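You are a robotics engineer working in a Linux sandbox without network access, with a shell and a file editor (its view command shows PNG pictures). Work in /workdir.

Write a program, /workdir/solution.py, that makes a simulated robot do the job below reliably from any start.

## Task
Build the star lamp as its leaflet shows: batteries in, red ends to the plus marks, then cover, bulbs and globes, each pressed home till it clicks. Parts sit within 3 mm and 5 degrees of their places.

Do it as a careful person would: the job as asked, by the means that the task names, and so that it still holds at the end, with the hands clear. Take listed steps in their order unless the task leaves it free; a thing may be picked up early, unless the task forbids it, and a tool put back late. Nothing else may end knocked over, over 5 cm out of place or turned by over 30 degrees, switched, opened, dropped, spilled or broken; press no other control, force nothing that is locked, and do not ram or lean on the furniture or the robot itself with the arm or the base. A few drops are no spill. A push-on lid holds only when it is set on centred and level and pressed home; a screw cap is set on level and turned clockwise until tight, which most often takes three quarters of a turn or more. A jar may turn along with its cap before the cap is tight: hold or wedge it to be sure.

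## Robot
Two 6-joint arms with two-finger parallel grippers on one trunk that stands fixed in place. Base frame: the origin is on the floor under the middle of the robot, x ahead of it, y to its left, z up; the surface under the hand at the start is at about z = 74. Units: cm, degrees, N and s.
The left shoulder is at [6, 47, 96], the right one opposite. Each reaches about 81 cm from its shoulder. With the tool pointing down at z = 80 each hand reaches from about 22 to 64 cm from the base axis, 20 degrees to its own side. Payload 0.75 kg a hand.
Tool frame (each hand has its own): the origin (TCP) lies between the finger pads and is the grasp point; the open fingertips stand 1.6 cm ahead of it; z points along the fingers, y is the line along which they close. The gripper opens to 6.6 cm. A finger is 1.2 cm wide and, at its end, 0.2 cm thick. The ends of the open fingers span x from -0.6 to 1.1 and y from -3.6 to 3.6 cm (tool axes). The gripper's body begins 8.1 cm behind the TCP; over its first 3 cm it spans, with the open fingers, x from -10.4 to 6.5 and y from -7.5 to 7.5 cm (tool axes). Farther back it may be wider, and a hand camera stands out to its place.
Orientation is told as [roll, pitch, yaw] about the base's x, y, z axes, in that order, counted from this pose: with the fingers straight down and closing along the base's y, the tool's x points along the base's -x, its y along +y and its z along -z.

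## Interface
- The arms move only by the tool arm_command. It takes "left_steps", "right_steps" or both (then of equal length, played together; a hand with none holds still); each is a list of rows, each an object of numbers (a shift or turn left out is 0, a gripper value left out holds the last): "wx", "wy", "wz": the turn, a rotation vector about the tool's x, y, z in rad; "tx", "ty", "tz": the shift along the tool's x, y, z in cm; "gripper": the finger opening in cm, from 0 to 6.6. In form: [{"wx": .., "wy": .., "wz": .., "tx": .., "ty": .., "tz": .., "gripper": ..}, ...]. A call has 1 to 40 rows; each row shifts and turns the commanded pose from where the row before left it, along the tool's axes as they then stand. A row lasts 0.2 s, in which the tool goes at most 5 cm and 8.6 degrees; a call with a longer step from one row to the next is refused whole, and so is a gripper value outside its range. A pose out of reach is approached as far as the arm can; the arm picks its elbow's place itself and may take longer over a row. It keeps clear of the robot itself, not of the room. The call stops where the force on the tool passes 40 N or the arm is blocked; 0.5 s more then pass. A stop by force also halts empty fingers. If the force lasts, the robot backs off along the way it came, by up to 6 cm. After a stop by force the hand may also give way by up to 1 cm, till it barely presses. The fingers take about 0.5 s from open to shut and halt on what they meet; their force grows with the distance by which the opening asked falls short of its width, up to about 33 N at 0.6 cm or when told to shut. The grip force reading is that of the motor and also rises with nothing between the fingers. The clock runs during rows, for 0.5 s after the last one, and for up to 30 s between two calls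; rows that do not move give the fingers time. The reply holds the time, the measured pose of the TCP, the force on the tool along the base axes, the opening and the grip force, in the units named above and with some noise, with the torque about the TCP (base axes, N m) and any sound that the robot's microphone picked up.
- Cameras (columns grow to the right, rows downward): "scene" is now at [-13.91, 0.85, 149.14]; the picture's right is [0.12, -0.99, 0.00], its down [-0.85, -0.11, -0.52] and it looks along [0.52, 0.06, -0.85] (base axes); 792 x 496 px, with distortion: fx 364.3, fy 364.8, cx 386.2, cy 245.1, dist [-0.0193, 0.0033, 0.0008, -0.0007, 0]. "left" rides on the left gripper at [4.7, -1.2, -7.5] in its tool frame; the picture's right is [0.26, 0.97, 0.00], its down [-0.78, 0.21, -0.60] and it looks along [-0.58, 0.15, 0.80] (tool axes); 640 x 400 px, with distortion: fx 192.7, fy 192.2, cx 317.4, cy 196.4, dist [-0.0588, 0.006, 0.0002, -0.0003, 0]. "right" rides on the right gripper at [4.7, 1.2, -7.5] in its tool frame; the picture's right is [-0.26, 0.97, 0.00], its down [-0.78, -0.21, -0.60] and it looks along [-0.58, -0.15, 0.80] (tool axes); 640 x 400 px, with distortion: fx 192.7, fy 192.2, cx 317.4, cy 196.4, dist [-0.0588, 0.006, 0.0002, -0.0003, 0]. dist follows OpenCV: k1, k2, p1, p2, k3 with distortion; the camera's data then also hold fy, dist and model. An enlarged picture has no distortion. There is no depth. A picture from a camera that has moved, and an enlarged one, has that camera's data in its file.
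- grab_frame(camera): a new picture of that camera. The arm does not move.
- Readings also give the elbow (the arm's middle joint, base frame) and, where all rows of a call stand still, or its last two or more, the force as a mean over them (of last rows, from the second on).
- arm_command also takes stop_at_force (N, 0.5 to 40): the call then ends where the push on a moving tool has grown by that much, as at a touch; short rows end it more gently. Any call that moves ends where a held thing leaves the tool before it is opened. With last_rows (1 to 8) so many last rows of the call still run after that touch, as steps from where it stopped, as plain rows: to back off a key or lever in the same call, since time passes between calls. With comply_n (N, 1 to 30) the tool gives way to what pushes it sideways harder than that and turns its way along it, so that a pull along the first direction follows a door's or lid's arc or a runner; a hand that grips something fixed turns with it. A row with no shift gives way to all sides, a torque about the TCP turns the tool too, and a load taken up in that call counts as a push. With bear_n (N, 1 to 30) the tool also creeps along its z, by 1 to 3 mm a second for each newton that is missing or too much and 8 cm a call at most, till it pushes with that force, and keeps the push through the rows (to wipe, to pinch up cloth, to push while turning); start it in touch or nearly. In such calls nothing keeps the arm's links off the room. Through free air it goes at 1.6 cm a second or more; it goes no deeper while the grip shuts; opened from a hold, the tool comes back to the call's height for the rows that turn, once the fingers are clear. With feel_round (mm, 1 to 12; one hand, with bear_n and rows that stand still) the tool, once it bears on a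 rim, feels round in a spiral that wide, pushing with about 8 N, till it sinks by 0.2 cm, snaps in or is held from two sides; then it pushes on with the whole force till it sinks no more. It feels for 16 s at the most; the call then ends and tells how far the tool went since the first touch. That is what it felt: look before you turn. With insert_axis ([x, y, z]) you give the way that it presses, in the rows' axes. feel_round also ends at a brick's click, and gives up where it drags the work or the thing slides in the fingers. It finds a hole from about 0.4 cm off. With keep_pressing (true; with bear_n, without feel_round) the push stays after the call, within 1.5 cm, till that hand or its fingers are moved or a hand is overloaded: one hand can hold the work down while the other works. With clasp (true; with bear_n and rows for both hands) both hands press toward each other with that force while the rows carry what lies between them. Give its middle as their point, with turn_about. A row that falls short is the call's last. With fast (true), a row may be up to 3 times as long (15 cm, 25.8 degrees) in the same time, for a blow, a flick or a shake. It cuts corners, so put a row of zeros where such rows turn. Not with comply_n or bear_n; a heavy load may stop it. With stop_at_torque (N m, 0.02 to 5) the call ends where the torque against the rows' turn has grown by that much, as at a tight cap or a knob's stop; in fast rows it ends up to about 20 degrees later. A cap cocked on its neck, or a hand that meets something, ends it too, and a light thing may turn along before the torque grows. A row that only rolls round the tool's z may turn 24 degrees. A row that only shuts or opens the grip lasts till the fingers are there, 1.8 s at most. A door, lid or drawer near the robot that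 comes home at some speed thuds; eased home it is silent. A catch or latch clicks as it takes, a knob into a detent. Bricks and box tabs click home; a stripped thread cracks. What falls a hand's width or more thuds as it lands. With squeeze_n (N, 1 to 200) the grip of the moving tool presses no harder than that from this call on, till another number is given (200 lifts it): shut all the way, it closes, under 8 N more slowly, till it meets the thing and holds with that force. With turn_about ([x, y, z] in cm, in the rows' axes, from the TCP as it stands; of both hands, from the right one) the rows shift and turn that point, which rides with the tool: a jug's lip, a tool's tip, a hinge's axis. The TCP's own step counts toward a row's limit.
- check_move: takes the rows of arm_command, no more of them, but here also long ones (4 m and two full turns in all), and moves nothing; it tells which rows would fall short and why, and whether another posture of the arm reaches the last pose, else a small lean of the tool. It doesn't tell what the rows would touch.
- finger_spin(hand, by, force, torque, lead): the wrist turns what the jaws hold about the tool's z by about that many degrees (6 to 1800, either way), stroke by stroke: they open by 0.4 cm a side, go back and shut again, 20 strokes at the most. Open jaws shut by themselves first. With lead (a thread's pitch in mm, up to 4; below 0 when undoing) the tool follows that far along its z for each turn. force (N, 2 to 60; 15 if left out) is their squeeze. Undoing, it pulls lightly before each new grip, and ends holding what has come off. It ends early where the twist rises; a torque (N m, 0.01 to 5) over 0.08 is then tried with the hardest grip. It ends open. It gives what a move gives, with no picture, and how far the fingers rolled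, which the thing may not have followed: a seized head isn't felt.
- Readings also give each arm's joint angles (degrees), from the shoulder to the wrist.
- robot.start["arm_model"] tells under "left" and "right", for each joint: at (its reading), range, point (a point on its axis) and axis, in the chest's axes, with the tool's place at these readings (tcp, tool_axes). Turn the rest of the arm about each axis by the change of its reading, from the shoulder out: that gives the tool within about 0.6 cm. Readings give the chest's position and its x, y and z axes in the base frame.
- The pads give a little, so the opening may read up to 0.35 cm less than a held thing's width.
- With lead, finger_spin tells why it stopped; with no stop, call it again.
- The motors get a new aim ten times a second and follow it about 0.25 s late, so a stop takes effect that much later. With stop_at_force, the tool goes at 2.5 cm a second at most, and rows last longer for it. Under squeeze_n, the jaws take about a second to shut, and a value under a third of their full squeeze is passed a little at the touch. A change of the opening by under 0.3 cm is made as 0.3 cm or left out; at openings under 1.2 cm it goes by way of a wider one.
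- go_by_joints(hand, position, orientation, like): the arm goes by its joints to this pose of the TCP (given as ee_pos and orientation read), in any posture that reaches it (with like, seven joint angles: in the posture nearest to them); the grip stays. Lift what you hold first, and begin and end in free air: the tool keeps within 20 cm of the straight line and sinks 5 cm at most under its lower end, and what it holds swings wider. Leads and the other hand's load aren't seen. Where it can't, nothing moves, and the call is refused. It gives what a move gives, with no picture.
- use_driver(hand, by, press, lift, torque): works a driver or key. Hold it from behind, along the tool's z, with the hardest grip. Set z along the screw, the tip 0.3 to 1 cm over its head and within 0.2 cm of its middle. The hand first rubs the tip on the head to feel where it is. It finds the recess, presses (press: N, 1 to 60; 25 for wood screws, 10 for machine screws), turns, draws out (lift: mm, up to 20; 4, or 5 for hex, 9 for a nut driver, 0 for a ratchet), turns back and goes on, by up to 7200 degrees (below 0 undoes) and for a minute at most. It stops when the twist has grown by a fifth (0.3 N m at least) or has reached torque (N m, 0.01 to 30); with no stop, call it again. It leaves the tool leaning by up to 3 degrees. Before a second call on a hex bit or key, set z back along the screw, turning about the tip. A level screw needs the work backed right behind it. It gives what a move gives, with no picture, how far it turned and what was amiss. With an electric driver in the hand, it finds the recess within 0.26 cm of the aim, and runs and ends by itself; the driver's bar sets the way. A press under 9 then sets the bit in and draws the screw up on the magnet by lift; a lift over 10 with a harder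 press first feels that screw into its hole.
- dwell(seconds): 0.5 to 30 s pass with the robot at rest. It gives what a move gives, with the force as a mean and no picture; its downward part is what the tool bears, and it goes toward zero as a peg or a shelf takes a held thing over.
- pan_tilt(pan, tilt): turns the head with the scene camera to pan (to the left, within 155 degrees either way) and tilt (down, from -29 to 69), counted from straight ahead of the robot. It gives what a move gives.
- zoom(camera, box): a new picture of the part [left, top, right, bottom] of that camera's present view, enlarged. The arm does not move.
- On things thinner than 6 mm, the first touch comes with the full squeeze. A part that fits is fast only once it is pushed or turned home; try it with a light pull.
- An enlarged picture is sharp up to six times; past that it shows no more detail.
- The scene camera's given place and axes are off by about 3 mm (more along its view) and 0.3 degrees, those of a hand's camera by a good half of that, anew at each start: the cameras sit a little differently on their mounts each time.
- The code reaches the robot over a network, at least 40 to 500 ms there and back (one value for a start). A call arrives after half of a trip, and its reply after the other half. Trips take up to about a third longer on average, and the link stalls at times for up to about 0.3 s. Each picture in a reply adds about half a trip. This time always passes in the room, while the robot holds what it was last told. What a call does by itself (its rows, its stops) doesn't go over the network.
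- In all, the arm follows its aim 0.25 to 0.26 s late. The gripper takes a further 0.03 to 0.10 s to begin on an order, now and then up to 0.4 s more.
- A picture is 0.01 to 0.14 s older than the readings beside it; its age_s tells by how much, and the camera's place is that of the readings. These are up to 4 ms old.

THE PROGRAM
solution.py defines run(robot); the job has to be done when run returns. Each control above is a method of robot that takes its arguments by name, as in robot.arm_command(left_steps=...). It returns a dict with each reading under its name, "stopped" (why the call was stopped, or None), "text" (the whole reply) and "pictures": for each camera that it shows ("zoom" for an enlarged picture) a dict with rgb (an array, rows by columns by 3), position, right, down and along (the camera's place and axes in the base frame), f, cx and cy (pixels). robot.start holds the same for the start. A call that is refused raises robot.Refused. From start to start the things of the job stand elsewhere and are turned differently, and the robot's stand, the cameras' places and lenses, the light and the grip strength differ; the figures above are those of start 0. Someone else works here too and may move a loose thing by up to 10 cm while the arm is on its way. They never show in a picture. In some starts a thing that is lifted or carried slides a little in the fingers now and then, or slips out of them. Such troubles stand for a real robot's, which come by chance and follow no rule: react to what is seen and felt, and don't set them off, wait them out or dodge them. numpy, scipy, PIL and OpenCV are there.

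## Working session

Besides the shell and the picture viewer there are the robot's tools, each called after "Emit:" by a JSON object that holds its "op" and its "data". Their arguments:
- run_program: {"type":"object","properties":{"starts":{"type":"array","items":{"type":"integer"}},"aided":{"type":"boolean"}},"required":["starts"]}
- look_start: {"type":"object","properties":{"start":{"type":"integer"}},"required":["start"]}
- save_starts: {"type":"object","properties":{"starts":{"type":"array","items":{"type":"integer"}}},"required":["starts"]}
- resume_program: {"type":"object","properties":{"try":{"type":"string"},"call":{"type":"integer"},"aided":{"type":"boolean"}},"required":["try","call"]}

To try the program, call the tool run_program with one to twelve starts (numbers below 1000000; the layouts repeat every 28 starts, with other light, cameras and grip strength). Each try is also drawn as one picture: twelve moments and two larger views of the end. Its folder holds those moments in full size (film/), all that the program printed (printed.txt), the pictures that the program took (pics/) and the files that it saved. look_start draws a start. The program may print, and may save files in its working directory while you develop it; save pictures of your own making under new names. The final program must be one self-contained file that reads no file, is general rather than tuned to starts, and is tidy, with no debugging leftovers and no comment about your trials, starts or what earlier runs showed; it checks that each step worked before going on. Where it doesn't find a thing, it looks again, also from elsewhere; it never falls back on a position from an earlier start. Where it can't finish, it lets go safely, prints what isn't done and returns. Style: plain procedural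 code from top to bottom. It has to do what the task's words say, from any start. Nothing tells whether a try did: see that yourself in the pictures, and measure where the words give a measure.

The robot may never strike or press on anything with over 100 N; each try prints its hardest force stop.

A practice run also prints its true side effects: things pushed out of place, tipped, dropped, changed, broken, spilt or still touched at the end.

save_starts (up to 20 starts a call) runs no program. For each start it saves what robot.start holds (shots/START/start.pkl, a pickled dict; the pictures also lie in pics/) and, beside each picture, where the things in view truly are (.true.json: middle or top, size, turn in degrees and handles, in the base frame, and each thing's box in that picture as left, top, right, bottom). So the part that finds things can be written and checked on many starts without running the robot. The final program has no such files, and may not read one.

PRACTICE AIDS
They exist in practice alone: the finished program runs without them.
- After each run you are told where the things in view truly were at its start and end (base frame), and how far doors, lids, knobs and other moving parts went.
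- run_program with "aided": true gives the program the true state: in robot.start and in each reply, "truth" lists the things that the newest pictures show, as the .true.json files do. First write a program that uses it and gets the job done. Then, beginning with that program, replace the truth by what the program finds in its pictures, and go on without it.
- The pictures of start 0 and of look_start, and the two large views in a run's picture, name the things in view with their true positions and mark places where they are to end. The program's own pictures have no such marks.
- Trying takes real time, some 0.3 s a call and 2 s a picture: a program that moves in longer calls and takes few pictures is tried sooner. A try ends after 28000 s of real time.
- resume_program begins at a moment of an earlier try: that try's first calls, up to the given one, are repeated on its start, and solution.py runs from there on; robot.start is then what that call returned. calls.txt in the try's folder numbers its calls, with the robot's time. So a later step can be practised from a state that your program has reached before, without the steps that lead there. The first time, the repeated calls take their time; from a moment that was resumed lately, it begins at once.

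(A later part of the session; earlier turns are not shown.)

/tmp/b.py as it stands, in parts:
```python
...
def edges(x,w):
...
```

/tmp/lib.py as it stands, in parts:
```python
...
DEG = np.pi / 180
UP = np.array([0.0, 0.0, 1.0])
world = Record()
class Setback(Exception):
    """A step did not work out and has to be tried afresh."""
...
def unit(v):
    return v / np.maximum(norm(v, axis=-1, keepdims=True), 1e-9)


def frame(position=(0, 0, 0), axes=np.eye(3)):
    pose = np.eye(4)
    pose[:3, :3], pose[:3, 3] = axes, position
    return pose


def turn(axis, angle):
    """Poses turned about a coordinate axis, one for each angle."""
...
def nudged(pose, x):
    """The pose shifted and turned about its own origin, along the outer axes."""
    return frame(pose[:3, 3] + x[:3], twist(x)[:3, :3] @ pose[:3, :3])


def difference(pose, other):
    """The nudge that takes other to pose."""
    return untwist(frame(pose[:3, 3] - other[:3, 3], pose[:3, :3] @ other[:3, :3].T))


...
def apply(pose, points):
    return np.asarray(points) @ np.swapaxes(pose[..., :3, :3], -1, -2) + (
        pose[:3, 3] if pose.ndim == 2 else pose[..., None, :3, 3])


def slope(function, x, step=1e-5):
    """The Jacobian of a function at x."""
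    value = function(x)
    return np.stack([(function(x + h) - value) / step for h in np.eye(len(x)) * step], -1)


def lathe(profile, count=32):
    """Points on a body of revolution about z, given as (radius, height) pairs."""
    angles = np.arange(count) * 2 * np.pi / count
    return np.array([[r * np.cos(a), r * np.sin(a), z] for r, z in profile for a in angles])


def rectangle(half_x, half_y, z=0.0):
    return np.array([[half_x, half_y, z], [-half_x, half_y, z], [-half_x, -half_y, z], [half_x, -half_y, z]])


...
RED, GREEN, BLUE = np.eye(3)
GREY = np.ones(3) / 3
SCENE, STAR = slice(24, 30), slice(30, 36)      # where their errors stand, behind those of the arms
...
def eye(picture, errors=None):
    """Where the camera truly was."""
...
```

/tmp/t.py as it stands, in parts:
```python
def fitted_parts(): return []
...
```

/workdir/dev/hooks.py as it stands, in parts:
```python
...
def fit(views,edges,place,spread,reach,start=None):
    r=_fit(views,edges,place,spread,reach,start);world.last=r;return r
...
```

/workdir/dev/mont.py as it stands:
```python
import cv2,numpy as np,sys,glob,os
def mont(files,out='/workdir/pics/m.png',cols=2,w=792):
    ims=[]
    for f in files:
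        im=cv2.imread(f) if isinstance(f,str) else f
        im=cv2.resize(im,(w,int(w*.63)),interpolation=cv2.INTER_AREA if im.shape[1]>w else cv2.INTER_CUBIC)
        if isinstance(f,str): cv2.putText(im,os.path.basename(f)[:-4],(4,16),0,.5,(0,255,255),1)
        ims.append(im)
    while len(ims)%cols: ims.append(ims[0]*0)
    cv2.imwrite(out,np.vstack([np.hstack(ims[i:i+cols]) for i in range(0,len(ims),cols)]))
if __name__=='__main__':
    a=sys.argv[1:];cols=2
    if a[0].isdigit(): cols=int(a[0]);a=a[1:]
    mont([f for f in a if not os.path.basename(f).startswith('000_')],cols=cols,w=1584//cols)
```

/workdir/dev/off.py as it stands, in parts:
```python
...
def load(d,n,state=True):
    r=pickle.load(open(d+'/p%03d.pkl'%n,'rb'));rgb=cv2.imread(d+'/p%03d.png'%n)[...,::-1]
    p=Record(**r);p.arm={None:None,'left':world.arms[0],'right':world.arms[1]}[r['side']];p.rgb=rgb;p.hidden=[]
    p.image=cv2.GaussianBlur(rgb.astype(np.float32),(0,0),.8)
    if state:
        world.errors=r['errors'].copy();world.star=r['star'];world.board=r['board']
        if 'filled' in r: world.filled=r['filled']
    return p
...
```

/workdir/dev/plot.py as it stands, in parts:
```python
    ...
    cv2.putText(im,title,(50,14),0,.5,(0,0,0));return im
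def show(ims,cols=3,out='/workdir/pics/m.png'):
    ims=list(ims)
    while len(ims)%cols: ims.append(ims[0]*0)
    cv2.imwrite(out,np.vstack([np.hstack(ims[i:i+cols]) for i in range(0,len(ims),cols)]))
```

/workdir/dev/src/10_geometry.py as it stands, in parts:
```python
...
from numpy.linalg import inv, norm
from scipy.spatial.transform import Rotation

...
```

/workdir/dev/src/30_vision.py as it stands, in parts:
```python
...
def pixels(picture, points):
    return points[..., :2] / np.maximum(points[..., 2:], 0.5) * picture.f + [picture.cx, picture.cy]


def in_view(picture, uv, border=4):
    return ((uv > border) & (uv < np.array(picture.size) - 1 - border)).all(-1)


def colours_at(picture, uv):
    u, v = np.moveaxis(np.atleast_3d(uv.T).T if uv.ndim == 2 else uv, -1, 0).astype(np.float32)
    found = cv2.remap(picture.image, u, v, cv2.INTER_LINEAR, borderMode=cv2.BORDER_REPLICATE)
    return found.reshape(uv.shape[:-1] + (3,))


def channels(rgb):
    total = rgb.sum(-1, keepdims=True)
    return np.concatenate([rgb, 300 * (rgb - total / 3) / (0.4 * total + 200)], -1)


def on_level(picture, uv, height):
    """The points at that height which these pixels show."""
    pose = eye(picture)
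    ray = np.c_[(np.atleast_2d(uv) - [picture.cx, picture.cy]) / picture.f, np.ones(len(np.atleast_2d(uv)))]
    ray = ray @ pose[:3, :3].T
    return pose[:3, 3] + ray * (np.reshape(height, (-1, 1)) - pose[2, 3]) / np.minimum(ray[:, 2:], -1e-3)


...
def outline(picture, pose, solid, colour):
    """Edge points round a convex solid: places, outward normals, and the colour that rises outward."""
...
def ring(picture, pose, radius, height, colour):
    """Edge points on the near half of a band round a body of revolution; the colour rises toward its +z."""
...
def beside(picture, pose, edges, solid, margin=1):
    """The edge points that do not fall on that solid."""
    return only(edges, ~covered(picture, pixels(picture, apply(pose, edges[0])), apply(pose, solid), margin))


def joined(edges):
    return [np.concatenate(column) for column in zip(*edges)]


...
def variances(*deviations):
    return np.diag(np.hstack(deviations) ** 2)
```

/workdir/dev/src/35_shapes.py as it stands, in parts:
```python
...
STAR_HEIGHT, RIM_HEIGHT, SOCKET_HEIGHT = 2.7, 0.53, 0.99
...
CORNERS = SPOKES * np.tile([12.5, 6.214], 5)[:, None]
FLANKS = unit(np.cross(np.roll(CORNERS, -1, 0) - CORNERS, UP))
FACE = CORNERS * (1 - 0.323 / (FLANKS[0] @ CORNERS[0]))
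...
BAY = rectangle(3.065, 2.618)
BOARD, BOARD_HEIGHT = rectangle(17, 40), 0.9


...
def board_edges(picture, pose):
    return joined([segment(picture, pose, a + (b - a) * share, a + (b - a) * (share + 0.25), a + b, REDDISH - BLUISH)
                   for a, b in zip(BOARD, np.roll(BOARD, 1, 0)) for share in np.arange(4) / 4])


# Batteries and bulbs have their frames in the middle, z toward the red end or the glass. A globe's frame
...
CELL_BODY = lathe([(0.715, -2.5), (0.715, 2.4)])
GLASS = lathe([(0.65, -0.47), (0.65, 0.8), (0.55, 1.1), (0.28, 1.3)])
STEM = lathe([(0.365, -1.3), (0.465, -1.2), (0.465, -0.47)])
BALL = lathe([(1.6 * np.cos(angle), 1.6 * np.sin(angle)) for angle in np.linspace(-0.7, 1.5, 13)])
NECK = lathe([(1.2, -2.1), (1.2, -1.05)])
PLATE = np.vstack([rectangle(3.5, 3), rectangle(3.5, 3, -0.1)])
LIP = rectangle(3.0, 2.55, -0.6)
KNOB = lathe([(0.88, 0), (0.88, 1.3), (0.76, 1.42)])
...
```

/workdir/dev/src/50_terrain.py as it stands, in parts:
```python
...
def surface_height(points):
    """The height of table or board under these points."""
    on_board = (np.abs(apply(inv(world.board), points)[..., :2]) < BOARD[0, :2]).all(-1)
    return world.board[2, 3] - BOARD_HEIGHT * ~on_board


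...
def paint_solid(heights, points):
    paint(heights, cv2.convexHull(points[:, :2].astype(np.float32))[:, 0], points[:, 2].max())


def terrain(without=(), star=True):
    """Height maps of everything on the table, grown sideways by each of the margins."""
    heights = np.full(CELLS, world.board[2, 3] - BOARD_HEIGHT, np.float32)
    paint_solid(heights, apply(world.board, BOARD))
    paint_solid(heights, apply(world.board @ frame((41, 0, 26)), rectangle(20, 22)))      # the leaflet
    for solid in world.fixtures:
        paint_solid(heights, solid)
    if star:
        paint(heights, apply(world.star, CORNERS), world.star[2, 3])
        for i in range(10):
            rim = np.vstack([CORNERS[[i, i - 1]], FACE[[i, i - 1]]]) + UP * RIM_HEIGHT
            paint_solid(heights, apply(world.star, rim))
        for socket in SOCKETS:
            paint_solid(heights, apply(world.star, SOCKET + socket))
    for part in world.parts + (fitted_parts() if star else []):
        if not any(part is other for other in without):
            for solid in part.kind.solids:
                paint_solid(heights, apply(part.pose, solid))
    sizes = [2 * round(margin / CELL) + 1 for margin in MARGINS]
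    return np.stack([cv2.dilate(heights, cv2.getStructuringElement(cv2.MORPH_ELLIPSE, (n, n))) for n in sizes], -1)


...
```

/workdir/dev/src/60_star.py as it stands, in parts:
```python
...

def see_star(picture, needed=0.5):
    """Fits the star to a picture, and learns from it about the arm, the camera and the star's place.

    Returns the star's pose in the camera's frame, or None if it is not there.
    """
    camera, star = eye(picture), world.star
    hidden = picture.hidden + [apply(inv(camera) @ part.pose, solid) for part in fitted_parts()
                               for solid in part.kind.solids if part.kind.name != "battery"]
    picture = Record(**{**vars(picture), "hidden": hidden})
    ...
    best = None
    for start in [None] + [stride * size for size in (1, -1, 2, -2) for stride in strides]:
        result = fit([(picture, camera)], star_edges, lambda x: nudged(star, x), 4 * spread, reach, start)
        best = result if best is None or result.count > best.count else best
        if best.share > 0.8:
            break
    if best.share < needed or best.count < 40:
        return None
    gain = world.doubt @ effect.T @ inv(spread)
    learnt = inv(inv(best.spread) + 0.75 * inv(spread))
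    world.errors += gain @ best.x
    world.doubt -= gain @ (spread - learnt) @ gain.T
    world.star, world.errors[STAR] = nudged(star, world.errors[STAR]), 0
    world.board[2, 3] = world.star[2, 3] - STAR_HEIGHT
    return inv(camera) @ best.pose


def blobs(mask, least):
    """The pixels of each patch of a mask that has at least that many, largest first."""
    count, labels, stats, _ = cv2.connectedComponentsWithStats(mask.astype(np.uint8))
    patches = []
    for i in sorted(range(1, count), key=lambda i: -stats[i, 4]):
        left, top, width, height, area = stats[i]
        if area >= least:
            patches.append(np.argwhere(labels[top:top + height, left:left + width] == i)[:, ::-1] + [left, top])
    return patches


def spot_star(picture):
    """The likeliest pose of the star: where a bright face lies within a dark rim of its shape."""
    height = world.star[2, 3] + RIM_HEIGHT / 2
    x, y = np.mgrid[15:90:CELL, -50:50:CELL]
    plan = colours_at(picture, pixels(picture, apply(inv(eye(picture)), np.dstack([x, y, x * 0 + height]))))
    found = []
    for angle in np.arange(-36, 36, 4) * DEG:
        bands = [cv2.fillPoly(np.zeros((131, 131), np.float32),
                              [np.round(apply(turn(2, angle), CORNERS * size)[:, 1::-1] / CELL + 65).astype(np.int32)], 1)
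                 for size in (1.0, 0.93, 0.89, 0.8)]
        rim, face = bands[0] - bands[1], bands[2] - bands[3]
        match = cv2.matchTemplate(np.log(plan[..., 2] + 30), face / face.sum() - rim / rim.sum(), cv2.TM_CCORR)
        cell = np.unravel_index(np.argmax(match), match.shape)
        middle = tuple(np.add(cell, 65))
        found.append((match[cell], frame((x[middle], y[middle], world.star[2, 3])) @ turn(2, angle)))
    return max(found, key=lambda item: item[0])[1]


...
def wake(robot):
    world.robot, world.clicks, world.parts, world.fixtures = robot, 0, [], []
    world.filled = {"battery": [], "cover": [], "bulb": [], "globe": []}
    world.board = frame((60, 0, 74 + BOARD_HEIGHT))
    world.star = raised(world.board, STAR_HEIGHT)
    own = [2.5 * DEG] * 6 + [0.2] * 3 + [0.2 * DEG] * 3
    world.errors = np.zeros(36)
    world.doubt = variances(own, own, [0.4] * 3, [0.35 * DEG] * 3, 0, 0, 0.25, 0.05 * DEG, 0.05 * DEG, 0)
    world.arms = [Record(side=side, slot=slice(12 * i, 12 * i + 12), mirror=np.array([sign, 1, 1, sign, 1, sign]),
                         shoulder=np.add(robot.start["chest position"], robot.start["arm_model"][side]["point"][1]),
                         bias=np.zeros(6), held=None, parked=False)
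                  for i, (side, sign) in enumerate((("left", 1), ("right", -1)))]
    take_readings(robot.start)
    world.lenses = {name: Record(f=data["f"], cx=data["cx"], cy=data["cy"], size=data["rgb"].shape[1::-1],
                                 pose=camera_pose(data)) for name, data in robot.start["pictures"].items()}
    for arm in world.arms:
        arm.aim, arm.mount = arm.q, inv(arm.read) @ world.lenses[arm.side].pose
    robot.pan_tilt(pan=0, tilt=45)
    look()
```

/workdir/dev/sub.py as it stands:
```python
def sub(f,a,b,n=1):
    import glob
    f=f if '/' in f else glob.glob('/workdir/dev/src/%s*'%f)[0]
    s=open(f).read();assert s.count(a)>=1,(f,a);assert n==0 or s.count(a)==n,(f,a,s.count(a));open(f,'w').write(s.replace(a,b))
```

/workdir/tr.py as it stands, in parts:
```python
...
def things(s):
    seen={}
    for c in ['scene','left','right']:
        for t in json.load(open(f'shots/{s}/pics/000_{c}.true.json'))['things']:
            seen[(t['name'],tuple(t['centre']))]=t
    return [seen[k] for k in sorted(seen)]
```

```bash
cd /workdir; cat > /tmp/e.py <<'E'
import sys;sys.path.insert(0,'dev')
from sub import sub
sub('10','from scipy.spatial','from scipy.optimize import linprog\nfrom scipy.spatial')
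sub('35','BOARD, BOARD_HEIGHT = rectangle(17, 40), 0.9\n','''
BOARD, BOARD_HEIGHT = rectangle(16.9, 39.8), 0.9
STANDS = [lathe([(1, 0), (1, 1)]) + (x, y, 0) for x, y in ((-5, 20.25), (-5, 25.75), (-11, 17.5), (-11, 23), (-11, 28.5))]
PIPS = [rectangle(0.15, 0.3, 0.3) + (x, y, 0) for x in (-5.7, -7.3, -11.2, -12.8) for y in (-17.2, -20.8)]
LEAFLET = np.vstack([rectangle(0.1, 18.5) + (17.5, 0, 0), rectangle(5, 18.5) + (22.5, 0, 26)])
''')
sub('35','''for share in np.arange(4) / 4])
''','''for share in np.arange(4) / 4]
                  + [outline(picture, pose, stand, BLUISH - REDDISH) for stand in STANDS])
''')
sub('50','''    """The height of table or board under these points."""
    on_board = (np.abs(apply(inv(world.board), points)[..., :2]) < BOARD[0, :2]).all(-1)
    return world.board[2, 3] - BOARD_HEIGHT * ~on_board
''','''    """The height of the table, the board or the star's face under these points."""
    on_board = (np.abs(apply(inv(world.board), points)[..., :2]) < BOARD[0, :2]).all(-1)
    on_star = (apply(inv(world.star), points) @ FLANKS.T > FLANKS[0] @ CORNERS[0])
    on_star = ~(on_star[..., ::2] & on_star[..., 1::2]).any(-1)
    return world.board[2, 3] + np.where(on_star, STAR_HEIGHT, -BOARD_HEIGHT * ~on_board)
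''')
sub('50','''    paint_solid(heights, apply(world.board, BOARD))
    paint_solid(heights, apply(world.board @ frame((41, 0, 26)), rectangle(20, 22)))      # the leaflet
    for solid in world.fixtures:
        paint_solid(heights, solid)
''','''    for solid in [BOARD, LEAFLET] + STANDS + PIPS:
        paint_solid(heights, apply(world.board, solid))
''')
sub('60','''    gain = world.doubt @ effect.T @ inv(spread)
    learnt = inv(inv(best.spread) + 0.75 * inv(spread))
    world.errors += gain @ best.x
    world.doubt -= gain @ (spread - learnt) @ gain.T
    world.star, world.errors[STAR] = nudged(star, world.errors[STAR]), 0
    world.board[2, 3] = world.star[2, 3] - STAR_HEIGHT
    return inv(camera) @ best.pose
''','''    learn(effect, spread, best.x, inv(inv(best.spread) + 0.75 * inv(spread)))
    return inv(camera) @ best.pose
''')
sub('60','''def see_star(''','''def learn(effect, spread, seen, left):
    """A Kalman step: something that the errors shift by effect, within spread, was seen off by so much, within left."""
    gain = world.doubt @ effect.T @ inv(spread)
    world.errors += gain @ seen
    world.doubt -= gain @ (spread - left) @ gain.T
    world.star, world.errors[STAR] = nudged(world.star, world.errors[STAR]), 0
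    world.board[2, 3] = world.star[2, 3] - STAR_HEIGHT


def see_star(''')
s=open('dev/src/60_star.py').read()
a=s.index('def blobs(');b=s.index('def spot_star');open('dev/src/60_star.py','w').write(s[:a]+s[b:])
sub('60','world.parts, world.fixtures = robot, 0, [], []','world.parts = robot, 0, []')
open('dev/src/38_kinds.py','w').write('''
def kind_of(name, count, solids, edges, hue, blur, mark, rests, underside):
    """hue tells the kind's pixels from the channels, blur (cm) is their patch's size and mark its middle;
    rests are the ways it may lie about, and underside the points it then rests on."""
    return Record(name=name, count=count, solids=solids, edges=edges, hue=hue, blur=blur, mark=np.array(mark, float),
                  rests=rests, underside=underside)


def spun(count, pose=np.eye(4), whole=2 * np.pi):
    return list(turn(2, np.arange(count) * whole / count) @ pose)


LYING = turn(1, np.pi / 2)
BATTERY = kind_of("battery", 2, [CELL_BODY], battery_edges, lambda c: c @ (GREENISH - REDDISH) > 28, 0.8, (0, 0, -0.4),
                  spun(12, LYING), lathe([(0.715, z) for z in np.linspace(-2.45, 2.35, 17)]))
COVER = kind_of("cover", 1, [PLATE, KNOB], cover_edges,
                lambda c: (c @ (REDDISH - GREENISH) > 50) & (c @ (BLUISH - GREENISH) > -5), 1.8, (0, 0, 0),
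                spun(8, whole=np.pi), np.vstack([np.linspace(LIP, np.roll(LIP, 1, 0), 24).reshape(-1, 3), PLATE - 0.1 * UP]))
BULB = kind_of("bulb", 5, [GLASS, STEM], bulb_edges,
               lambda c: (c @ BLUISH < -55) & (c @ GREENISH > 3), 0.4, (0, 0, 0.6),
               spun(12, LYING), lathe([(0.65, z) for z in np.linspace(-0.45, 0.8, 5)]))
GLOBE = kind_of("globe", 5, [BALL, NECK], globe_edges,
                lambda c: (c @ BLUE > 205) & (c @ (REDDISH - GREENISH) < 12), 0.8, (0, 0, 0),
                [np.eye(4)] + spun(8, turn(1, 79 * DEG)), np.vstack([BALL, NECK]))
KINDS = [BATTERY, COVER, BULB, GLOBE]

''')
open('dev/src/62_survey.py','w').write('''
# ---------------------------------------------------------------- finding the loose parts

def find_board(pictures):
    """Fits the board, and levels the scene camera by it."""
    views = [(picture, eye(picture)) for picture in pictures]
    under_star = frame((*world.star[:2, 3], world.board[2, 3]))
    starts = [world.board] + [frame((x, y, 0)) @ under_star for x in (1, 5, 9, -3) for y in (0, 5, -5)]
    for start in starts:
        result = fit(views, board_edges, lambda x: nudged(start, x), variances(3, 3, 0.3, 0.01, 0.01, 0.05), 28)
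        if result.share > 0.6:
            break
    else:
        raise Setback("the board is not to be seen")
    seen = inv(views[0][1]) @ result.pose
    effect = slope(lambda x: difference(nudged(result.pose, x[STAR] * np.eye(6)[2]),
                                        eye(pictures[0], world.errors + x) @ seen)[2:5], np.zeros(len(world.errors)))
    noise = variances(0.1, 0.05 * DEG, 0.05 * DEG)
    spread = effect @ world.doubt @ effect.T + noise
    gain = np.eye(3) - noise @ inv(spread)
    learn(effect, spread, result.x[2:5], noise * 0)
    seen = eye(pictures[0]) @ seen
    world.board = frame((*seen[:2, 3], world.board[2, 3])) @ turn(2, np.arctan2(seen[1, 0], seen[0, 0]))


def rested(kind, pose):
    """The pose let down on what lies beneath it, leaning where that is uneven."""
    points = kind.underside @ pose[:3, :3].T
    points = points[points[:, 2] < points[:, 2].min() + (0.45 if kind is COVER else 0.01)]
    floor = surface_height(pose[:3, 3] + points) - points[:, 2]
    if np.ptp(surface_height(pose[:3, 3] + points)) < 0.1 or kind is GLOBE:
        return frame((*pose[:2, 3], np.median(floor) if kind is GLOBE else floor.max()), pose[:3, :3])
    spots = np.c_[np.ones(len(points)), points[:, 1], -points[:, 0]]
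    spots = np.vstack([spots + (0, 0.02, 0.02), spots - (0, 0.02, 0.02), spots + (0, 0.02, -0.02), spots - (0, 0.02, -0.02)])
    height, *lean = linprog([1, 0, 0], -spots, -np.tile(floor, 4), bounds=[(None, None), (-0.4, 0.4), (-0.4, 0.4)]).x
    return nudged(pose, np.r_[0, 0, height - pose[2, 3], lean, 0])


def fit_part(picture, kind, pose, spread, reach, camera=None):
    """Fits a part from that pose; spread gives how far it may shift along, and turn about, the pose's outer axes."""
    return fit([(picture, eye(picture) if camera is None else camera)], kind.edges, lambda x: nudged(pose, x),
               spread, reach)


def blot(mask, picture, solid, margin=2):
    points = apply(inv(eye(picture)), solid)
    if points[:, 2].min() > 1:
        hull = cv2.convexHull(np.clip(pixels(picture, points), -9999, 9999).astype(np.int32))
        cv2.polylines(cv2.fillPoly(mask, [hull], 0), [hull], True, 0, 2 * margin)


def spot_parts(picture, kind):
    """All the loose parts of a kind in a picture, each with how well it fits."""
    mask, found = kind.hue(channels(picture.image)).astype(np.float32), []
    walls = [np.vstack([CORNERS[[i, i - 1]] - UP * STAR_HEIGHT, CORNERS[[i, i - 1]] + UP * RIM_HEIGHT,
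                        FACE[[i, i - 1]], FACE[[i, i - 1]] + UP * RIM_HEIGHT]) for i in range(10)]
    for solid in ([apply(world.board, LEAFLET), apply(world.star, BAY)] + [apply(world.star, wall) for wall in walls]
                  + [apply(part.pose, solid) for part in fitted_parts() if part.kind is kind for solid in kind.solids]):
        blot(mask, picture, solid)
    middle = on_level(picture, np.divide(picture.size, 2), world.board[2, 3])[0]
    scale = picture.f / norm(middle - eye(picture)[:3, 3])
    for _ in range(kind.count + 4):
        _, strength, _, uv = cv2.minMaxLoc(cv2.GaussianBlur(mask, (0, 0), kind.blur * scale))
        if strength < 0.3:
            break
        cv2.circle(mask, uv, int(1.5 * kind.blur * scale), 0, -1)
        tries = []
        for rest in kind.rests:
            pose = frame(middle) @ rest
            for _ in range(3):
                height = apply(pose, kind.mark)[2]
                pose = rested(kind, frame(on_level(picture, uv, height)[0] - apply(rest, kind.mark)) @ rest)
            result = fit_part(picture, kind, pose, variances(0.5, 0.5, 0.02, 0.01, 0.01, 0.3), 1.2 * kind.blur * scale)
            tries.append((result.share - 0.1 * (kind is GLOBE and rest[2, 2] < 0.9), result.pose, rest))
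        _, pose, rest = max(tries, key=lambda item: item[0])
        way = (pose @ inv(rest))[:3, 0]
        pose = rested(kind, frame(pose[:3, 3]) @ turn(2, np.arctan2(way[1], way[0])) @ rest)
        result = fit_part(picture, kind, pose, variances(0.4, 0.4, 0.05, 0.03, 0.03, 0.1), 6)
        whole = in_view(picture, pixels(picture, apply(inv(eye(picture)) @ result.pose, np.vstack(kind.solids)))).mean()
        if result.share > 0.55 and whole > 0.6:
            found.append(Record(kind=kind, pose=result.pose, score=result.share * whole))
            for solid in kind.solids:
                blot(mask, picture, apply(result.pose, solid))
    return found


def gather(pictures):
    """Adds the parts in these pictures to those that are known, up to the number that should be loose."""
    for kind in KINDS:
        found = [part for picture in pictures for part in spot_parts(picture, kind)]
        for part in sorted(found, key=lambda part: -part.score):
            known = [other for other in world.parts if other.kind is kind]
            if len(known) < kind.count - len(world.filled[kind.name]) and all(
                    norm(part.pose[:3, 3] - other.pose[:3, 3]) > kind.blur + 0.6 for other in known):
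                world.parts.append(part)

''')
E
python /tmp/e.py
cat > /tmp/f.py <<'E'
exec(open('/workdir/dev/off.py').read())
sys.path.insert(0,'/workdir');from tr import things
E={k.name:[] for k in KINDS};S={}
for d in sorted(glob.glob('runs/022_start*')+glob.glob('runs/021_start*')):
    s=int(d[14:]);o=2 if d[5:8]=='021' and s==19 else 0
    if d[5:8]=='021' and s==15: continue
    P=[load(d,i+o) for i in range(3,7)];t0=time.time()
    world.doubt=variances([1]*24,[.4]*3,[.2*DEG]*3,0,0,.25,.001,.001,0);world.parts=[]
    world.board=frame((60,0,world.star[2,3]-2.7))
    find_board(P);gather(P)
    T=things(s);off=world.board[:3,3]-[[t['centre'][0]+.1,t['centre'][1],74.9] for t in T if 'marq' in t['name']][0]
    bad=[]
    for p in world.parts:
        c=apply(p.pose,dict(globe=(0,0,-.25),cover=(0,0,.4)).get(p.kind.name,(0,0,0)))-off
        t=min([t for t in T if t['name'].endswith(p.kind.name)],key=lambda t:norm(c-t['centre']));e=c-t['centre']
        ax=p.pose[:3,0 if p.kind is COVER else 2];a=(np.degrees(np.arctan2(ax[1],ax[0]))-t['yaw']+45)%90-45
        E[p.kind.name].append(np.r_[e,a*(p.kind is not GLOBE),p.score])
        if norm(e)>.35 or p.score<.7 or (p.kind is GLOBE and p.pose[2,2]<.9): bad.append((p.kind.name,t['centre'],e.round(2).tolist(),round(a),round(p.score,2)))
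    print(s,len(world.parts),'%.1fs'%(time.time()-t0),off,bad)
    S[s]=(world.board,world.star,[(p.kind.name,p.pose) for p in world.parts])
for k,v in E.items(): print(k,np.mean(v,0),np.std(v,0))
pickle.dump(S,open('dev/layouts.pkl','wb'))
E
python /tmp/f.py
```

```text
10 11 2.5s [-0.43 -0.07  0.11] [('battery', [45.9, -25.5, 75.6], [0.35, 0.21, 0.01], 0, np.float64(0.95)), ('bulb', [45.2, 38.2, 75.5], [-0.3, -0.23, 0.05], 0, np.float64(0.82)), ('globe', [70.9, -31.7, 76.7], [0.21, 0.32, 0.05], -37, np.float64(1.0)), ('globe', [52.3, -37.6, 76.7], [0.36, 0.21, 0.05], 8, np.float64(0.91))]
12 13 3.6s [-0.33 -0.33  0.02] [('cover', [35.6, -24.1, 75.5], [0.14, 0.31, -0.02], -1, np.float64(0.64)), ('globe', [65.9, 19.2, 76.7], [0.27, -0.0, -0.25], -36, np.float64(0.93))]
19 13 2.7s [-0.47 -0.7   0.14] []
6 13 2.9s [-0.37 -0.52  0.12] []
9 13 3.5s [-0.26 -0.03  0.14] []
0 13 2.8s [-0.53 -0.3   0.13] []
1 13 2.6s [-0.34 -0.17 -0.  ] []
11 13 2.6s [-0.45 -0.13  0.  ] [('globe', [73.1, -25.4, 76.7], [1.05, -0.05, -0.85], 24, np.float64(0.93))]
13 13 2.5s [-0.66 -0.11 -0.01] [('bulb', [37.6, -8.0, 74.6], [1.11, -0.44, 0.05], 20, np.float64(0.63)), ('globe', [61.4, 35.6, 76.7], [-0.35, -0.15, 0.05], 19, np.float64(0.97))]
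14 13 2.4s [-0.64 -0.48 -0.  ] []
15 12 2.3s [-0.21  0.13  0.1 ] [('battery', [47.2, -40.7, 75.6], [0.33, 0.12, 0.01], 0, np.float64(0.93))]
16 13 2.4s [0.04 0.33 0.14] []
3 13 2.9s [-0.78  0.41  0.19] [('battery', [51.1, -35.0, 75.6], [0.5, 0.14, 0.01], 0, np.float64(0.98)), ('bulb', [42.0, 33.2, 75.5], [-0.37, -0.21, 0.05], 16, np.float64(0.94)), ('bulb', [38.1, -14.9, 74.6], [0.5, -0.08, 0.05], -14, np.float64(0.71)), ('globe', [55.5, -28.9, 76.7], [0.33, 0.22, 0.05], 11, np.float64(0.97)), ('globe', [59.6, 32.3, 76.7], [-0.37, -0.09, 0.05], -7, np.float64(0.93)), ('globe', [71.3, -25.7, 76.7], [0.23, 0.33, 0.05], 43, np.float64(0.89))]
4 13 2.8s [-1.08 -0.94  0.15] []
5 13 2.2s [ 0.   -0.29 -0.14] []
7 12 1.9s [-0.25  0.07  0.11] []
8 12 1.7s [-0.82 -1.08  0.13] [('battery', [25.3, -8.6, 74.7], [0.18, 0.34, 0.01], 0, np.float64(0.94)), ('bulb', [33.8, 17.1, 74.6], [0.16, 0.14, 0.05], 0, np.float64(0.69))]
battery [0.21 0.16 0.01 0.02 0.94] [0.09 0.08 0.03 0.55 0.05]
cover [ 0.13  0.24 -0.    0.04  0.92] [0.1  0.05 0.01 0.45 0.08]
bulb [ 0.03 -0.08  0.04  1.29  0.88] [0.18 0.1  0.03 9.53 0.09]
globe [-0.01  0.1   0.03  0.    0.94] [0.2  0.15 0.1  0.   0.03]
```

```bash
cd /workdir; cat > /tmp/h.py <<'E'
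exec(open('/workdir/dev/off.py').read())
sys.path.insert(0,'/workdir');from tr import things
ims=[]
for d in sorted(glob.glob('runs/022_start*')+glob.glob('runs/021_start*')):
    s=int(d[14:]);o=2 if d[5:8]=='021' and s==19 else 0
    if d[5:8]=='021' and s==15: continue
    P=[load(d,i+o) for i in range(3,7)]
    world.doubt=variances([1]*24,[.4]*3,[.2*DEG]*3,0,0,.25,.001,.001,0);world.parts=[]
    world.board=frame((60,0,world.star[2,3]-2.7))
    find_board(P);gather(P)
    T=things(s);off=world.board[:3,3]-[[t['centre'][0]+.1,t['centre'][1],74.9] for t in T if 'marq' in t['name']][0]
    for t in T:
        k=[k for k in KINDS if t['name'].endswith(k.name)]
        if not k: continue
        c=np.array(t['centre'])+off;near=[p for p in world.parts if p.kind is k[0] and norm(p.pose[:3,3]-c)<2]
        if near and norm(near[0].pose[:2,3]-c[:2])<.55 and near[0].score>.75 and (k[0] is not BULB or abs((np.degrees(np.arctan2(*near[0].pose[1::-1,2]))-t['yaw']+45)%90-45)<8): continue
        p=min(P,key=lambda p:np.abs(pixels(p,apply(inv(eye(p)),c))/p.size-.5).max());im=np.ascontiguousarray(p.rgb[...,::-1])
        m=k[0].hue(channels(p.image))
        u=pixels(p,apply(inv(eye(p)),c)).astype(int)+60;B=lambda im:cv2.resize(cv2.copyMakeBorder(im,60,60,60,60,0)[u[1]-45:u[1]+45,u[0]-45:u[0]+45],(270,270),interpolation=cv2.INTER_CUBIC)
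        im=B(im);cs,_=cv2.findContours((B(m.astype(np.uint8)*255)>127).astype(np.uint8),1,1);cv2.drawContours(im,cs,-1,(255,0,0),1)
        for q in near:
            Tq=inv(eye(p))@q.pose
            for v in pixels(p,apply(Tq,q.kind.edges(p,Tq)[0])): cv2.circle(im,tuple(((v+60-u+45)*3+1).astype(int).tolist()),1,(0,0,255),-1)
        cv2.putText(im,'%d %s %s'%(s,k[0].name,'%.2f'%near[0].score if near else '-'),(2,14),0,.5,(0,0,0),1);ims.append(im)
while len(ims)%6: ims.append(ims[0]*0)
cv2.imwrite('pics/m.png',np.vstack([np.hstack(ims[i:i+6]) for i in range(0,len(ims),6)]))
E
python /tmp/h.py
```

```text
(no output)
```

View /workdir/pics/m.png

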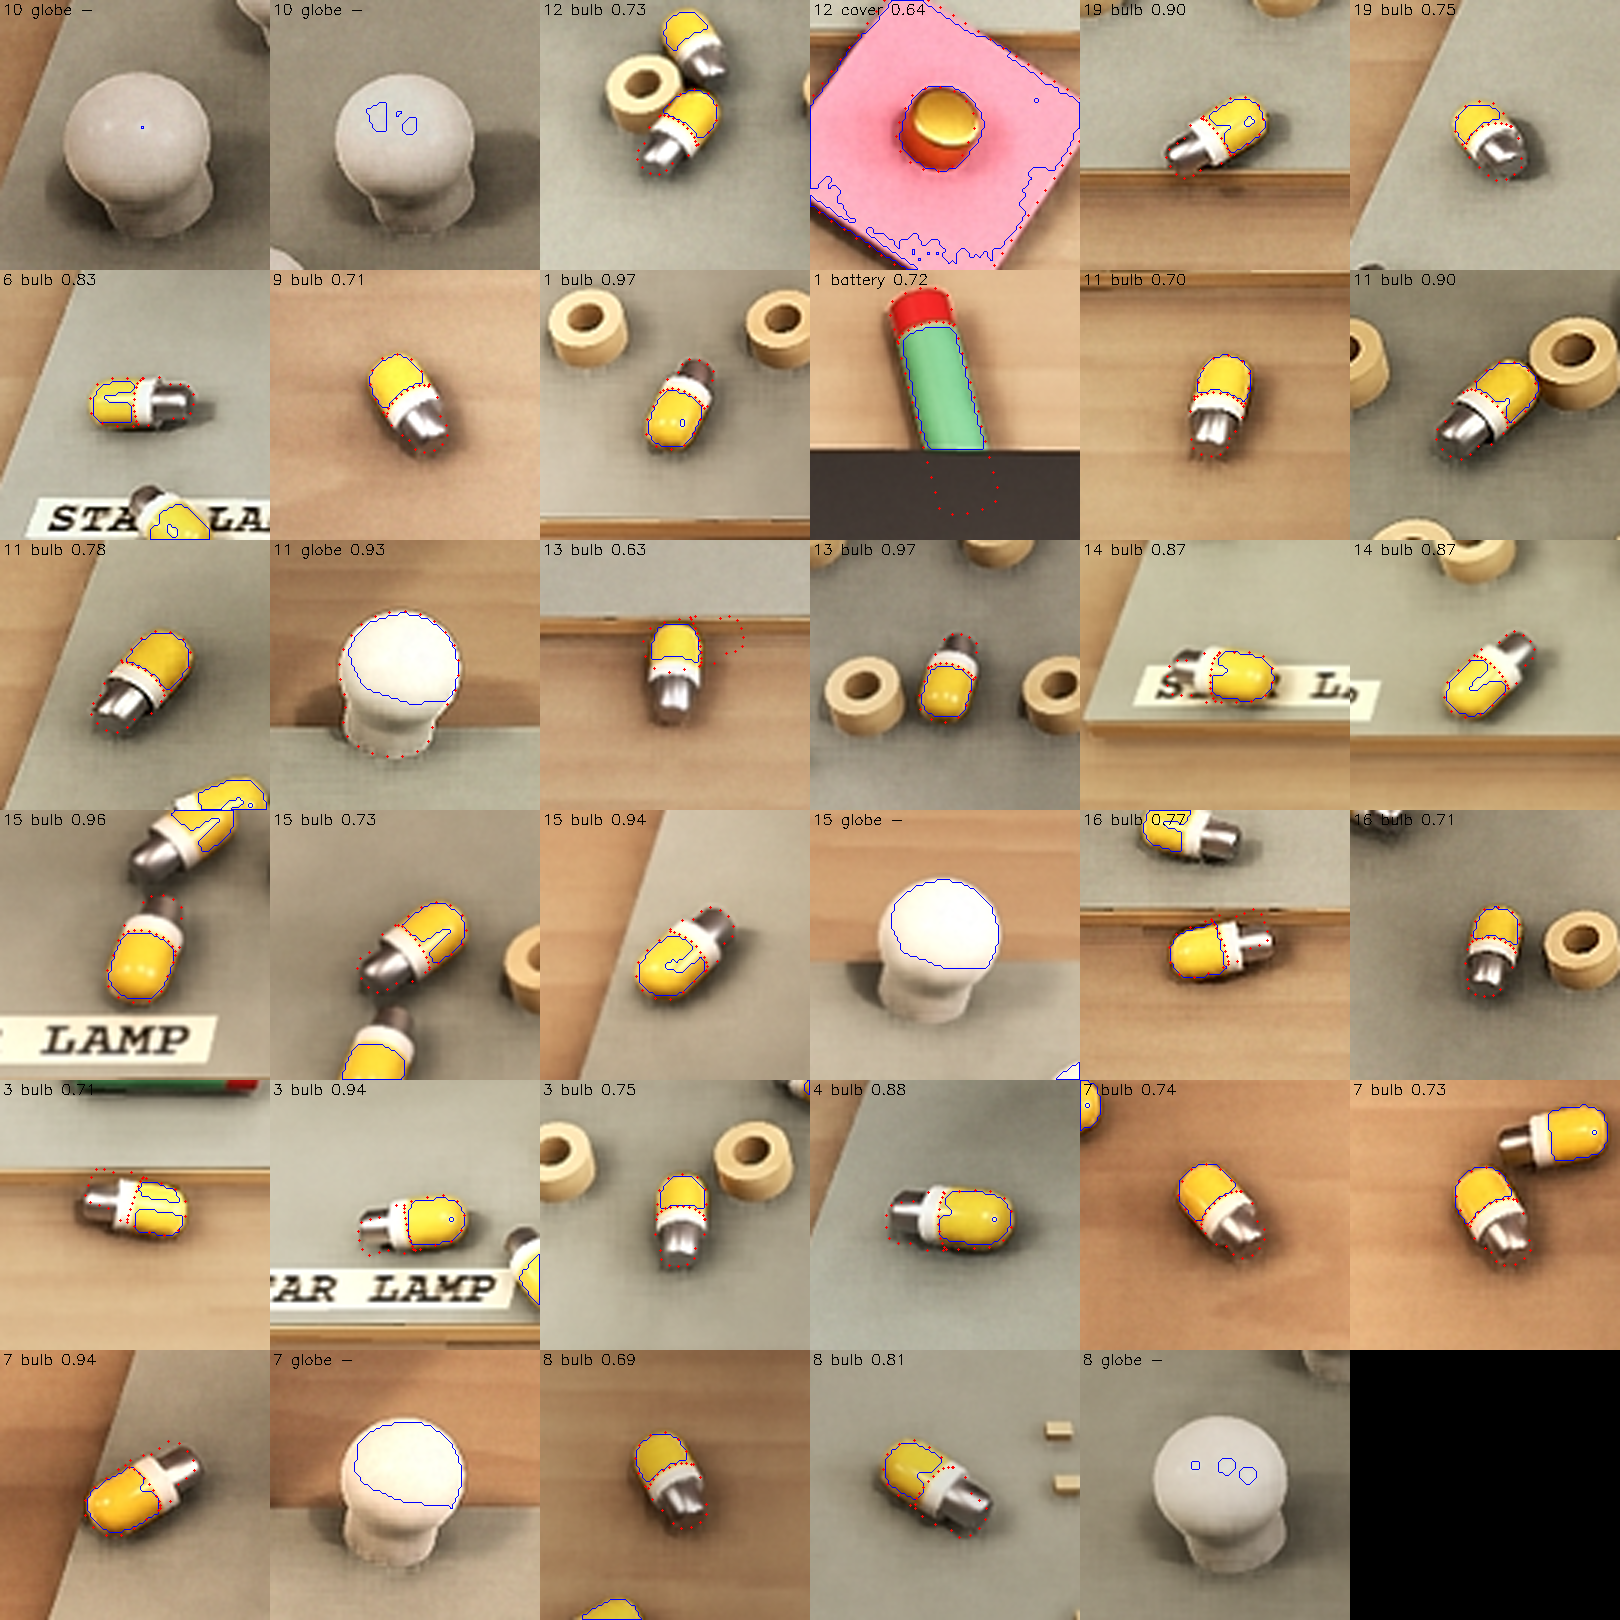

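```bash
cd /workdir; cat > /tmp/k.py <<'E'
exec(open('/workdir/dev/off.py').read())
sys.path.insert(0,'/workdir');from tr import things
L=pickle.load(open('dev/layouts.pkl','rb'));C=[]
for d in sorted(glob.glob('runs/022_start*')+glob.glob('runs/021_start*')):
    s=int(d[14:]);o=2 if d[5:8]=='021' and s==19 else 0
    if d[5:8]=='021' and s==15: continue
    P=[load(d,i+o) for i in range(3,7)]
    world.doubt=variances([1]*24,[.4]*3,[.2*DEG]*3,0,0,.25,.001,.001,0);world.parts=[]
    world.board=frame((60,0,world.star[2,3]-2.7));find_board(P)
    T=things(s);B=frame([[t['centre'][0]+.1,t['centre'][1],74.9] for t in T if 'marq' in t['name']][0])
    for t in T:
        if 'bulb' not in t['name']: continue
        pose=world.board@inv(B)@frame(np.add(t['centre'],(0,0,0)))@turn(2,(t['yaw']-90)*DEG)@LYING;pose[2,3]=surface_height(pose[:3,3])+.65
        p=min(P,key=lambda p:np.abs(pixels(p,apply(inv(eye(p)),pose[:3,3]))/p.size-.5).max())
        am=lambda T:(channels(colours_at(p,pixels(p,apply(inv(eye(p))@T,[[0,0,.7]]))))@BLUISH)[0]
        pose=min([pose@turn(0,a*np.pi/2) for a in range(4)],key=am) if 0 else min([nudged(pose,np.r_[0,0,0,0,0,a*np.pi/2]) for a in range(4)],key=am)
        C.append((p,eye(p),pose,t['yaw']))
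print(np.round([(np.degrees(np.arctan2(*c[2][1::-1,2]))-c[3])%360 for c in C[:30]],-1))
def mk(collar,stem,inner):
    def e(picture,pose):
        glass = outline(picture, pose, GLASS, BLUISH)
        glass[2][glass[0][:, 2] < -0.04] = collar
        L=[beside(picture, pose, glass, STEM), ring(picture, pose, 0.65, -0.04, -BLUISH)]
        if stem is not None: L.append(beside(picture, pose, outline(picture, pose, STEM, stem), GLASS))
        if inner:
            v=inv(pose)[2,3]
            L.append(ring(picture,pose,.65 if v>-.47 else .465,-.47,GREY))
        return joined(L)
    return e
rng=np.random.default_rng(0)
for name,e in dict(now=mk(ANY,ANY,0),signed=mk(-BLUE,GREY,0),signedin=mk(-BLUE,GREY,1),anyin=mk(-BLUE,ANY,1),nostem=mk(-BLUE,None,1)).items():
    R=[]
    for p,cam,pose,_ in C:
        best=None;a0=rng.uniform(-15,15)
        for a in (a0-30,a0,a0+30):
            T=nudged(pose,np.r_[rng.normal(0,.12,2),0,0,0,a*DEG]);T[:3,3]+=apply(pose,[0,0,.6])-apply(frame(pose[:3,3],T[:3,:3]),[0,0,.6])
            r=fit([(p,cam)],e,lambda x:nudged(T,x),variances(.5,.5,.02,.01,.01,.3),6)
            if best is None or r.share>best.share: best=r
        T=best.pose;r=fit([(p,cam)],e,lambda x:nudged(T,x),variances(.4,.4,.02,.01,.01,.2),4)
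        R.append(np.r_[difference(r.pose,pose)[[0,1,5]]/[1,1,DEG],r.share])
    R=np.array(R);print(name,np.median(R,0),np.percentile(np.abs(R[:,2]),[50,80,95,100]),R[:,:2].std(0),R[:,3].min())
E
python /tmp/k.py
```

```text
[ 90. 270.  90.  90. 270. 270. 270.  90. 270. 270. 270. 270. 270.  90. 270. 270.  90. 270. 270. 270.   0.   0. 270. 270.  90. 360. 270.  90.  90.  90.]
now [ 0.07 -0.04 -0.18  0.87] [ 2.55  6.81 21.28 48.67] [0.07 0.08] 0.6129032258064516
signed [ 0.08 -0.04  0.32  0.84] [ 2.26  5.78 13.23 39.08] [0.07 0.08] 0.34375
signedin [ 0.09 -0.04  0.51  0.86] [ 2.92  5.79 19.66 43.84] [0.08 0.08] 0.3953488372093023
anyin [ 0.09 -0.04 -0.15  0.9 ] [ 3.39  5.86 21.12 45.66] [0.07 0.08] 0.55
nostem [ 0.09 -0.05 -0.06  0.97] [ 2.78  5.83 11.06 42.91] [0.07 0.08] 0.4411764705882353
```

```bash
cd /workdir; python - <<'E'
s=open('/tmp/k.py').read()
s=s.replace("min([nudged(pose,np.r_[0,0,0,0,0,a*np.pi/2]) for a in range(4)],key=am)","min([nudged(pose,np.r_[0,0,0,0,0,a*np.pi/2]) for a in (0,2)],key=am)")
s=s.replace("for a in (a0-30,a0,a0+30):","for a in a0+np.arange(12)*30:").replace("print(np.round([(np","0 and print(np.round([(np")
s=s.replace("dict(now=mk(ANY,ANY,0),","dict(nostem0=mk(-BLUE,None,0),anystem=mk(-BLUE,ANY,0),")
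s=s.replace("r.share>best.share","(r.share+W*look_(p,cam,r.pose))>(best.share+W*look_(p,cam,best.pose))").replace("rng=np.random","""def look_(p,cam,T):
    v=(inv(T)@cam)[:3,3];n=np.r_[unit(v[:2]),0]
    c=channels(colours_at(p,pixels(p,apply(inv(cam)@T,[n*.65+[0,0,-.25],n*.465+[0,0,-1.]]))))
    return c[0]@BLUE/255
W=float(sys.argv[1])
rng=np.random""")
open('/tmp/k.py','w').write(s)
E
python /tmp/k.py 0 & python /tmp/k.py 1 > /tmp/o; wait; cat /tmp/o
```

```text
nostem0 [ 0.07 -0.04  0.06  0.95] [  3.66  14.27  89.81 160.61] [0.2  0.17] 0.17391304347826086
anystem [ 0.06 -0.06 -0.28  0.87] [  5.01  13.76  88.15 167.99] [0.15 0.19] 0.28125
signed [ 0.07 -0.05 -0.15  0.84] [  3.92  14.89 101.47 178.22] [0.21 0.22] 0.20689655172413793
signedin [ 0.09 -0.04  0.64  0.86] [  4.25  21.54  88.74 110.69] [0.16 0.15] 0.2558139534883721
anyin [ 0.08 -0.06  0.86  0.9 ] [ 4.56 15.51 88.82 98.5 ] [0.17 0.12] 0.27906976744186046
nostem [ 0.09 -0.06 -0.03  0.97] [ 3.71 20.38 86.67 91.73] [0.17 0.13] 0.37142857142857144
nostem0 [ 0.07 -0.06  0.11  0.95] [  3.57  13.13  89.76 119.7 ] [0.17 0.15] 0.13043478260869565
anystem [ 0.06 -0.06 -0.07  0.87] [  5.08  12.92  65.27 112.7 ] [0.15 0.12] 0.16129032258064516
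signed [ 0.07 -0.05  0.07  0.84] [  3.5   10.62  87.36 104.37] [0.12 0.11] 0.09375
signedin [ 0.09 -0.04  0.41  0.86] [  4.18  14.13  88.24 122.71] [0.12 0.11] 0.21428571428571427
anyin [ 0.08 -0.06  0.36  0.9 ] [  4.37  11.76  88.82 124.87] [0.14 0.11] 0.13636363636363635
nostem [ 0.09 -0.06  0.3   0.97] [  3.55  10.61  88.34 113.7 ] [0.13 0.11] 0.18181818181818182
```

```bash
cd /workdir; python - <<'E'
s=open('/tmp/k.py').read()
s=s.replace("for a in (0,2)],key=am)","for a in (0,1,2,3)],key=am)")
s=s.replace("    R=np.array(R);","    R=np.array(R);R[:,2]=(R[:,2]+45)%90-45;")
s=s.replace("        R.append(","""        if name==sys.argv[2]:
            u=pixels(p,apply(inv(cam),r.pose[:3,3])).astype(int);im=cv2.resize(np.ascontiguousarray(p.rgb[u[1]-26:u[1]+26,u[0]-26:u[0]+26,::-1]),(130,130),interpolation=cv2.INTER_CUBIC)
            for S in (GLASS,STEM): cv2.polylines(im,[cv2.convexHull(((pixels(p,apply(inv(cam)@r.pose,S))-u+26.3)*2.5).astype(np.int32))],True,(255,0,0),1)
            ims.append(im)
        R.append(""").replace("W=float","ims=[];W=float")
s+="""
if ims:
    while len(ims)%12: ims.append(ims[0]*0)
    cv2.imwrite('pics/m.png',np.vstack([np.hstack(ims[i:i+12]) for i in range(0,len(ims),12)]))
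"""
open('/tmp/k.py','w').write(s)
E
python /tmp/k.py 0 x & python /tmp/k.py 1 signed > /tmp/o; wait; cat /tmp/o
```

```text
nostem0 [ 0.08 -0.04  0.12  0.96] [ 1.64  5.34 12.21 42.81] [0.07 0.08] 0.7727272727272727
anystem [ 0.08 -0.04 -0.07  0.88] [ 2.88  7.75 19.89 43.79] [0.08 0.09] 0.5517241379310345
signed [ 0.08 -0.04  0.05  0.84] [ 1.83  5.58 13.17 43.77] [0.12 0.08] 0.5666666666666667
signedin [ 0.09 -0.04  0.51  0.88] [ 2.56  5.65 19.7  43.94] [0.07 0.08] 0.5
anyin [ 0.09 -0.04  0.48  0.9 ] [ 2.96  5.86 13.82 43.94] [0.08 0.08] 0.575
nostem [ 0.09 -0.04  0.05  0.97] [ 2.63  5.12 10.8  43.08] [0.07 0.08] 0.696969696969697
nostem0 [ 0.08 -0.04  0.12  0.96] [ 1.38  5.24 12.21 42.81] [0.07 0.08] 0.7727272727272727
anystem [ 0.08 -0.04 -0.07  0.88] [ 2.88  7.75 20.44 43.79] [0.08 0.08] 0.4666666666666667
signed [ 0.08 -0.04  0.05  0.84] [ 1.83  5.58 13.17 43.77] [0.07 0.08] 0.5666666666666667
signedin [ 0.1  -0.04  0.38  0.88] [ 2.56  5.72 19.7  43.94] [0.07 0.08] 0.5
anyin [ 0.09 -0.04  0.32  0.91] [ 2.67  5.73 13.72 43.94] [0.07 0.08] 0.575
nostem [ 0.09 -0.05  0.04  0.97] [ 2.39  5.12 10.8  43.08] [0.07 0.08] 0.696969696969697
```

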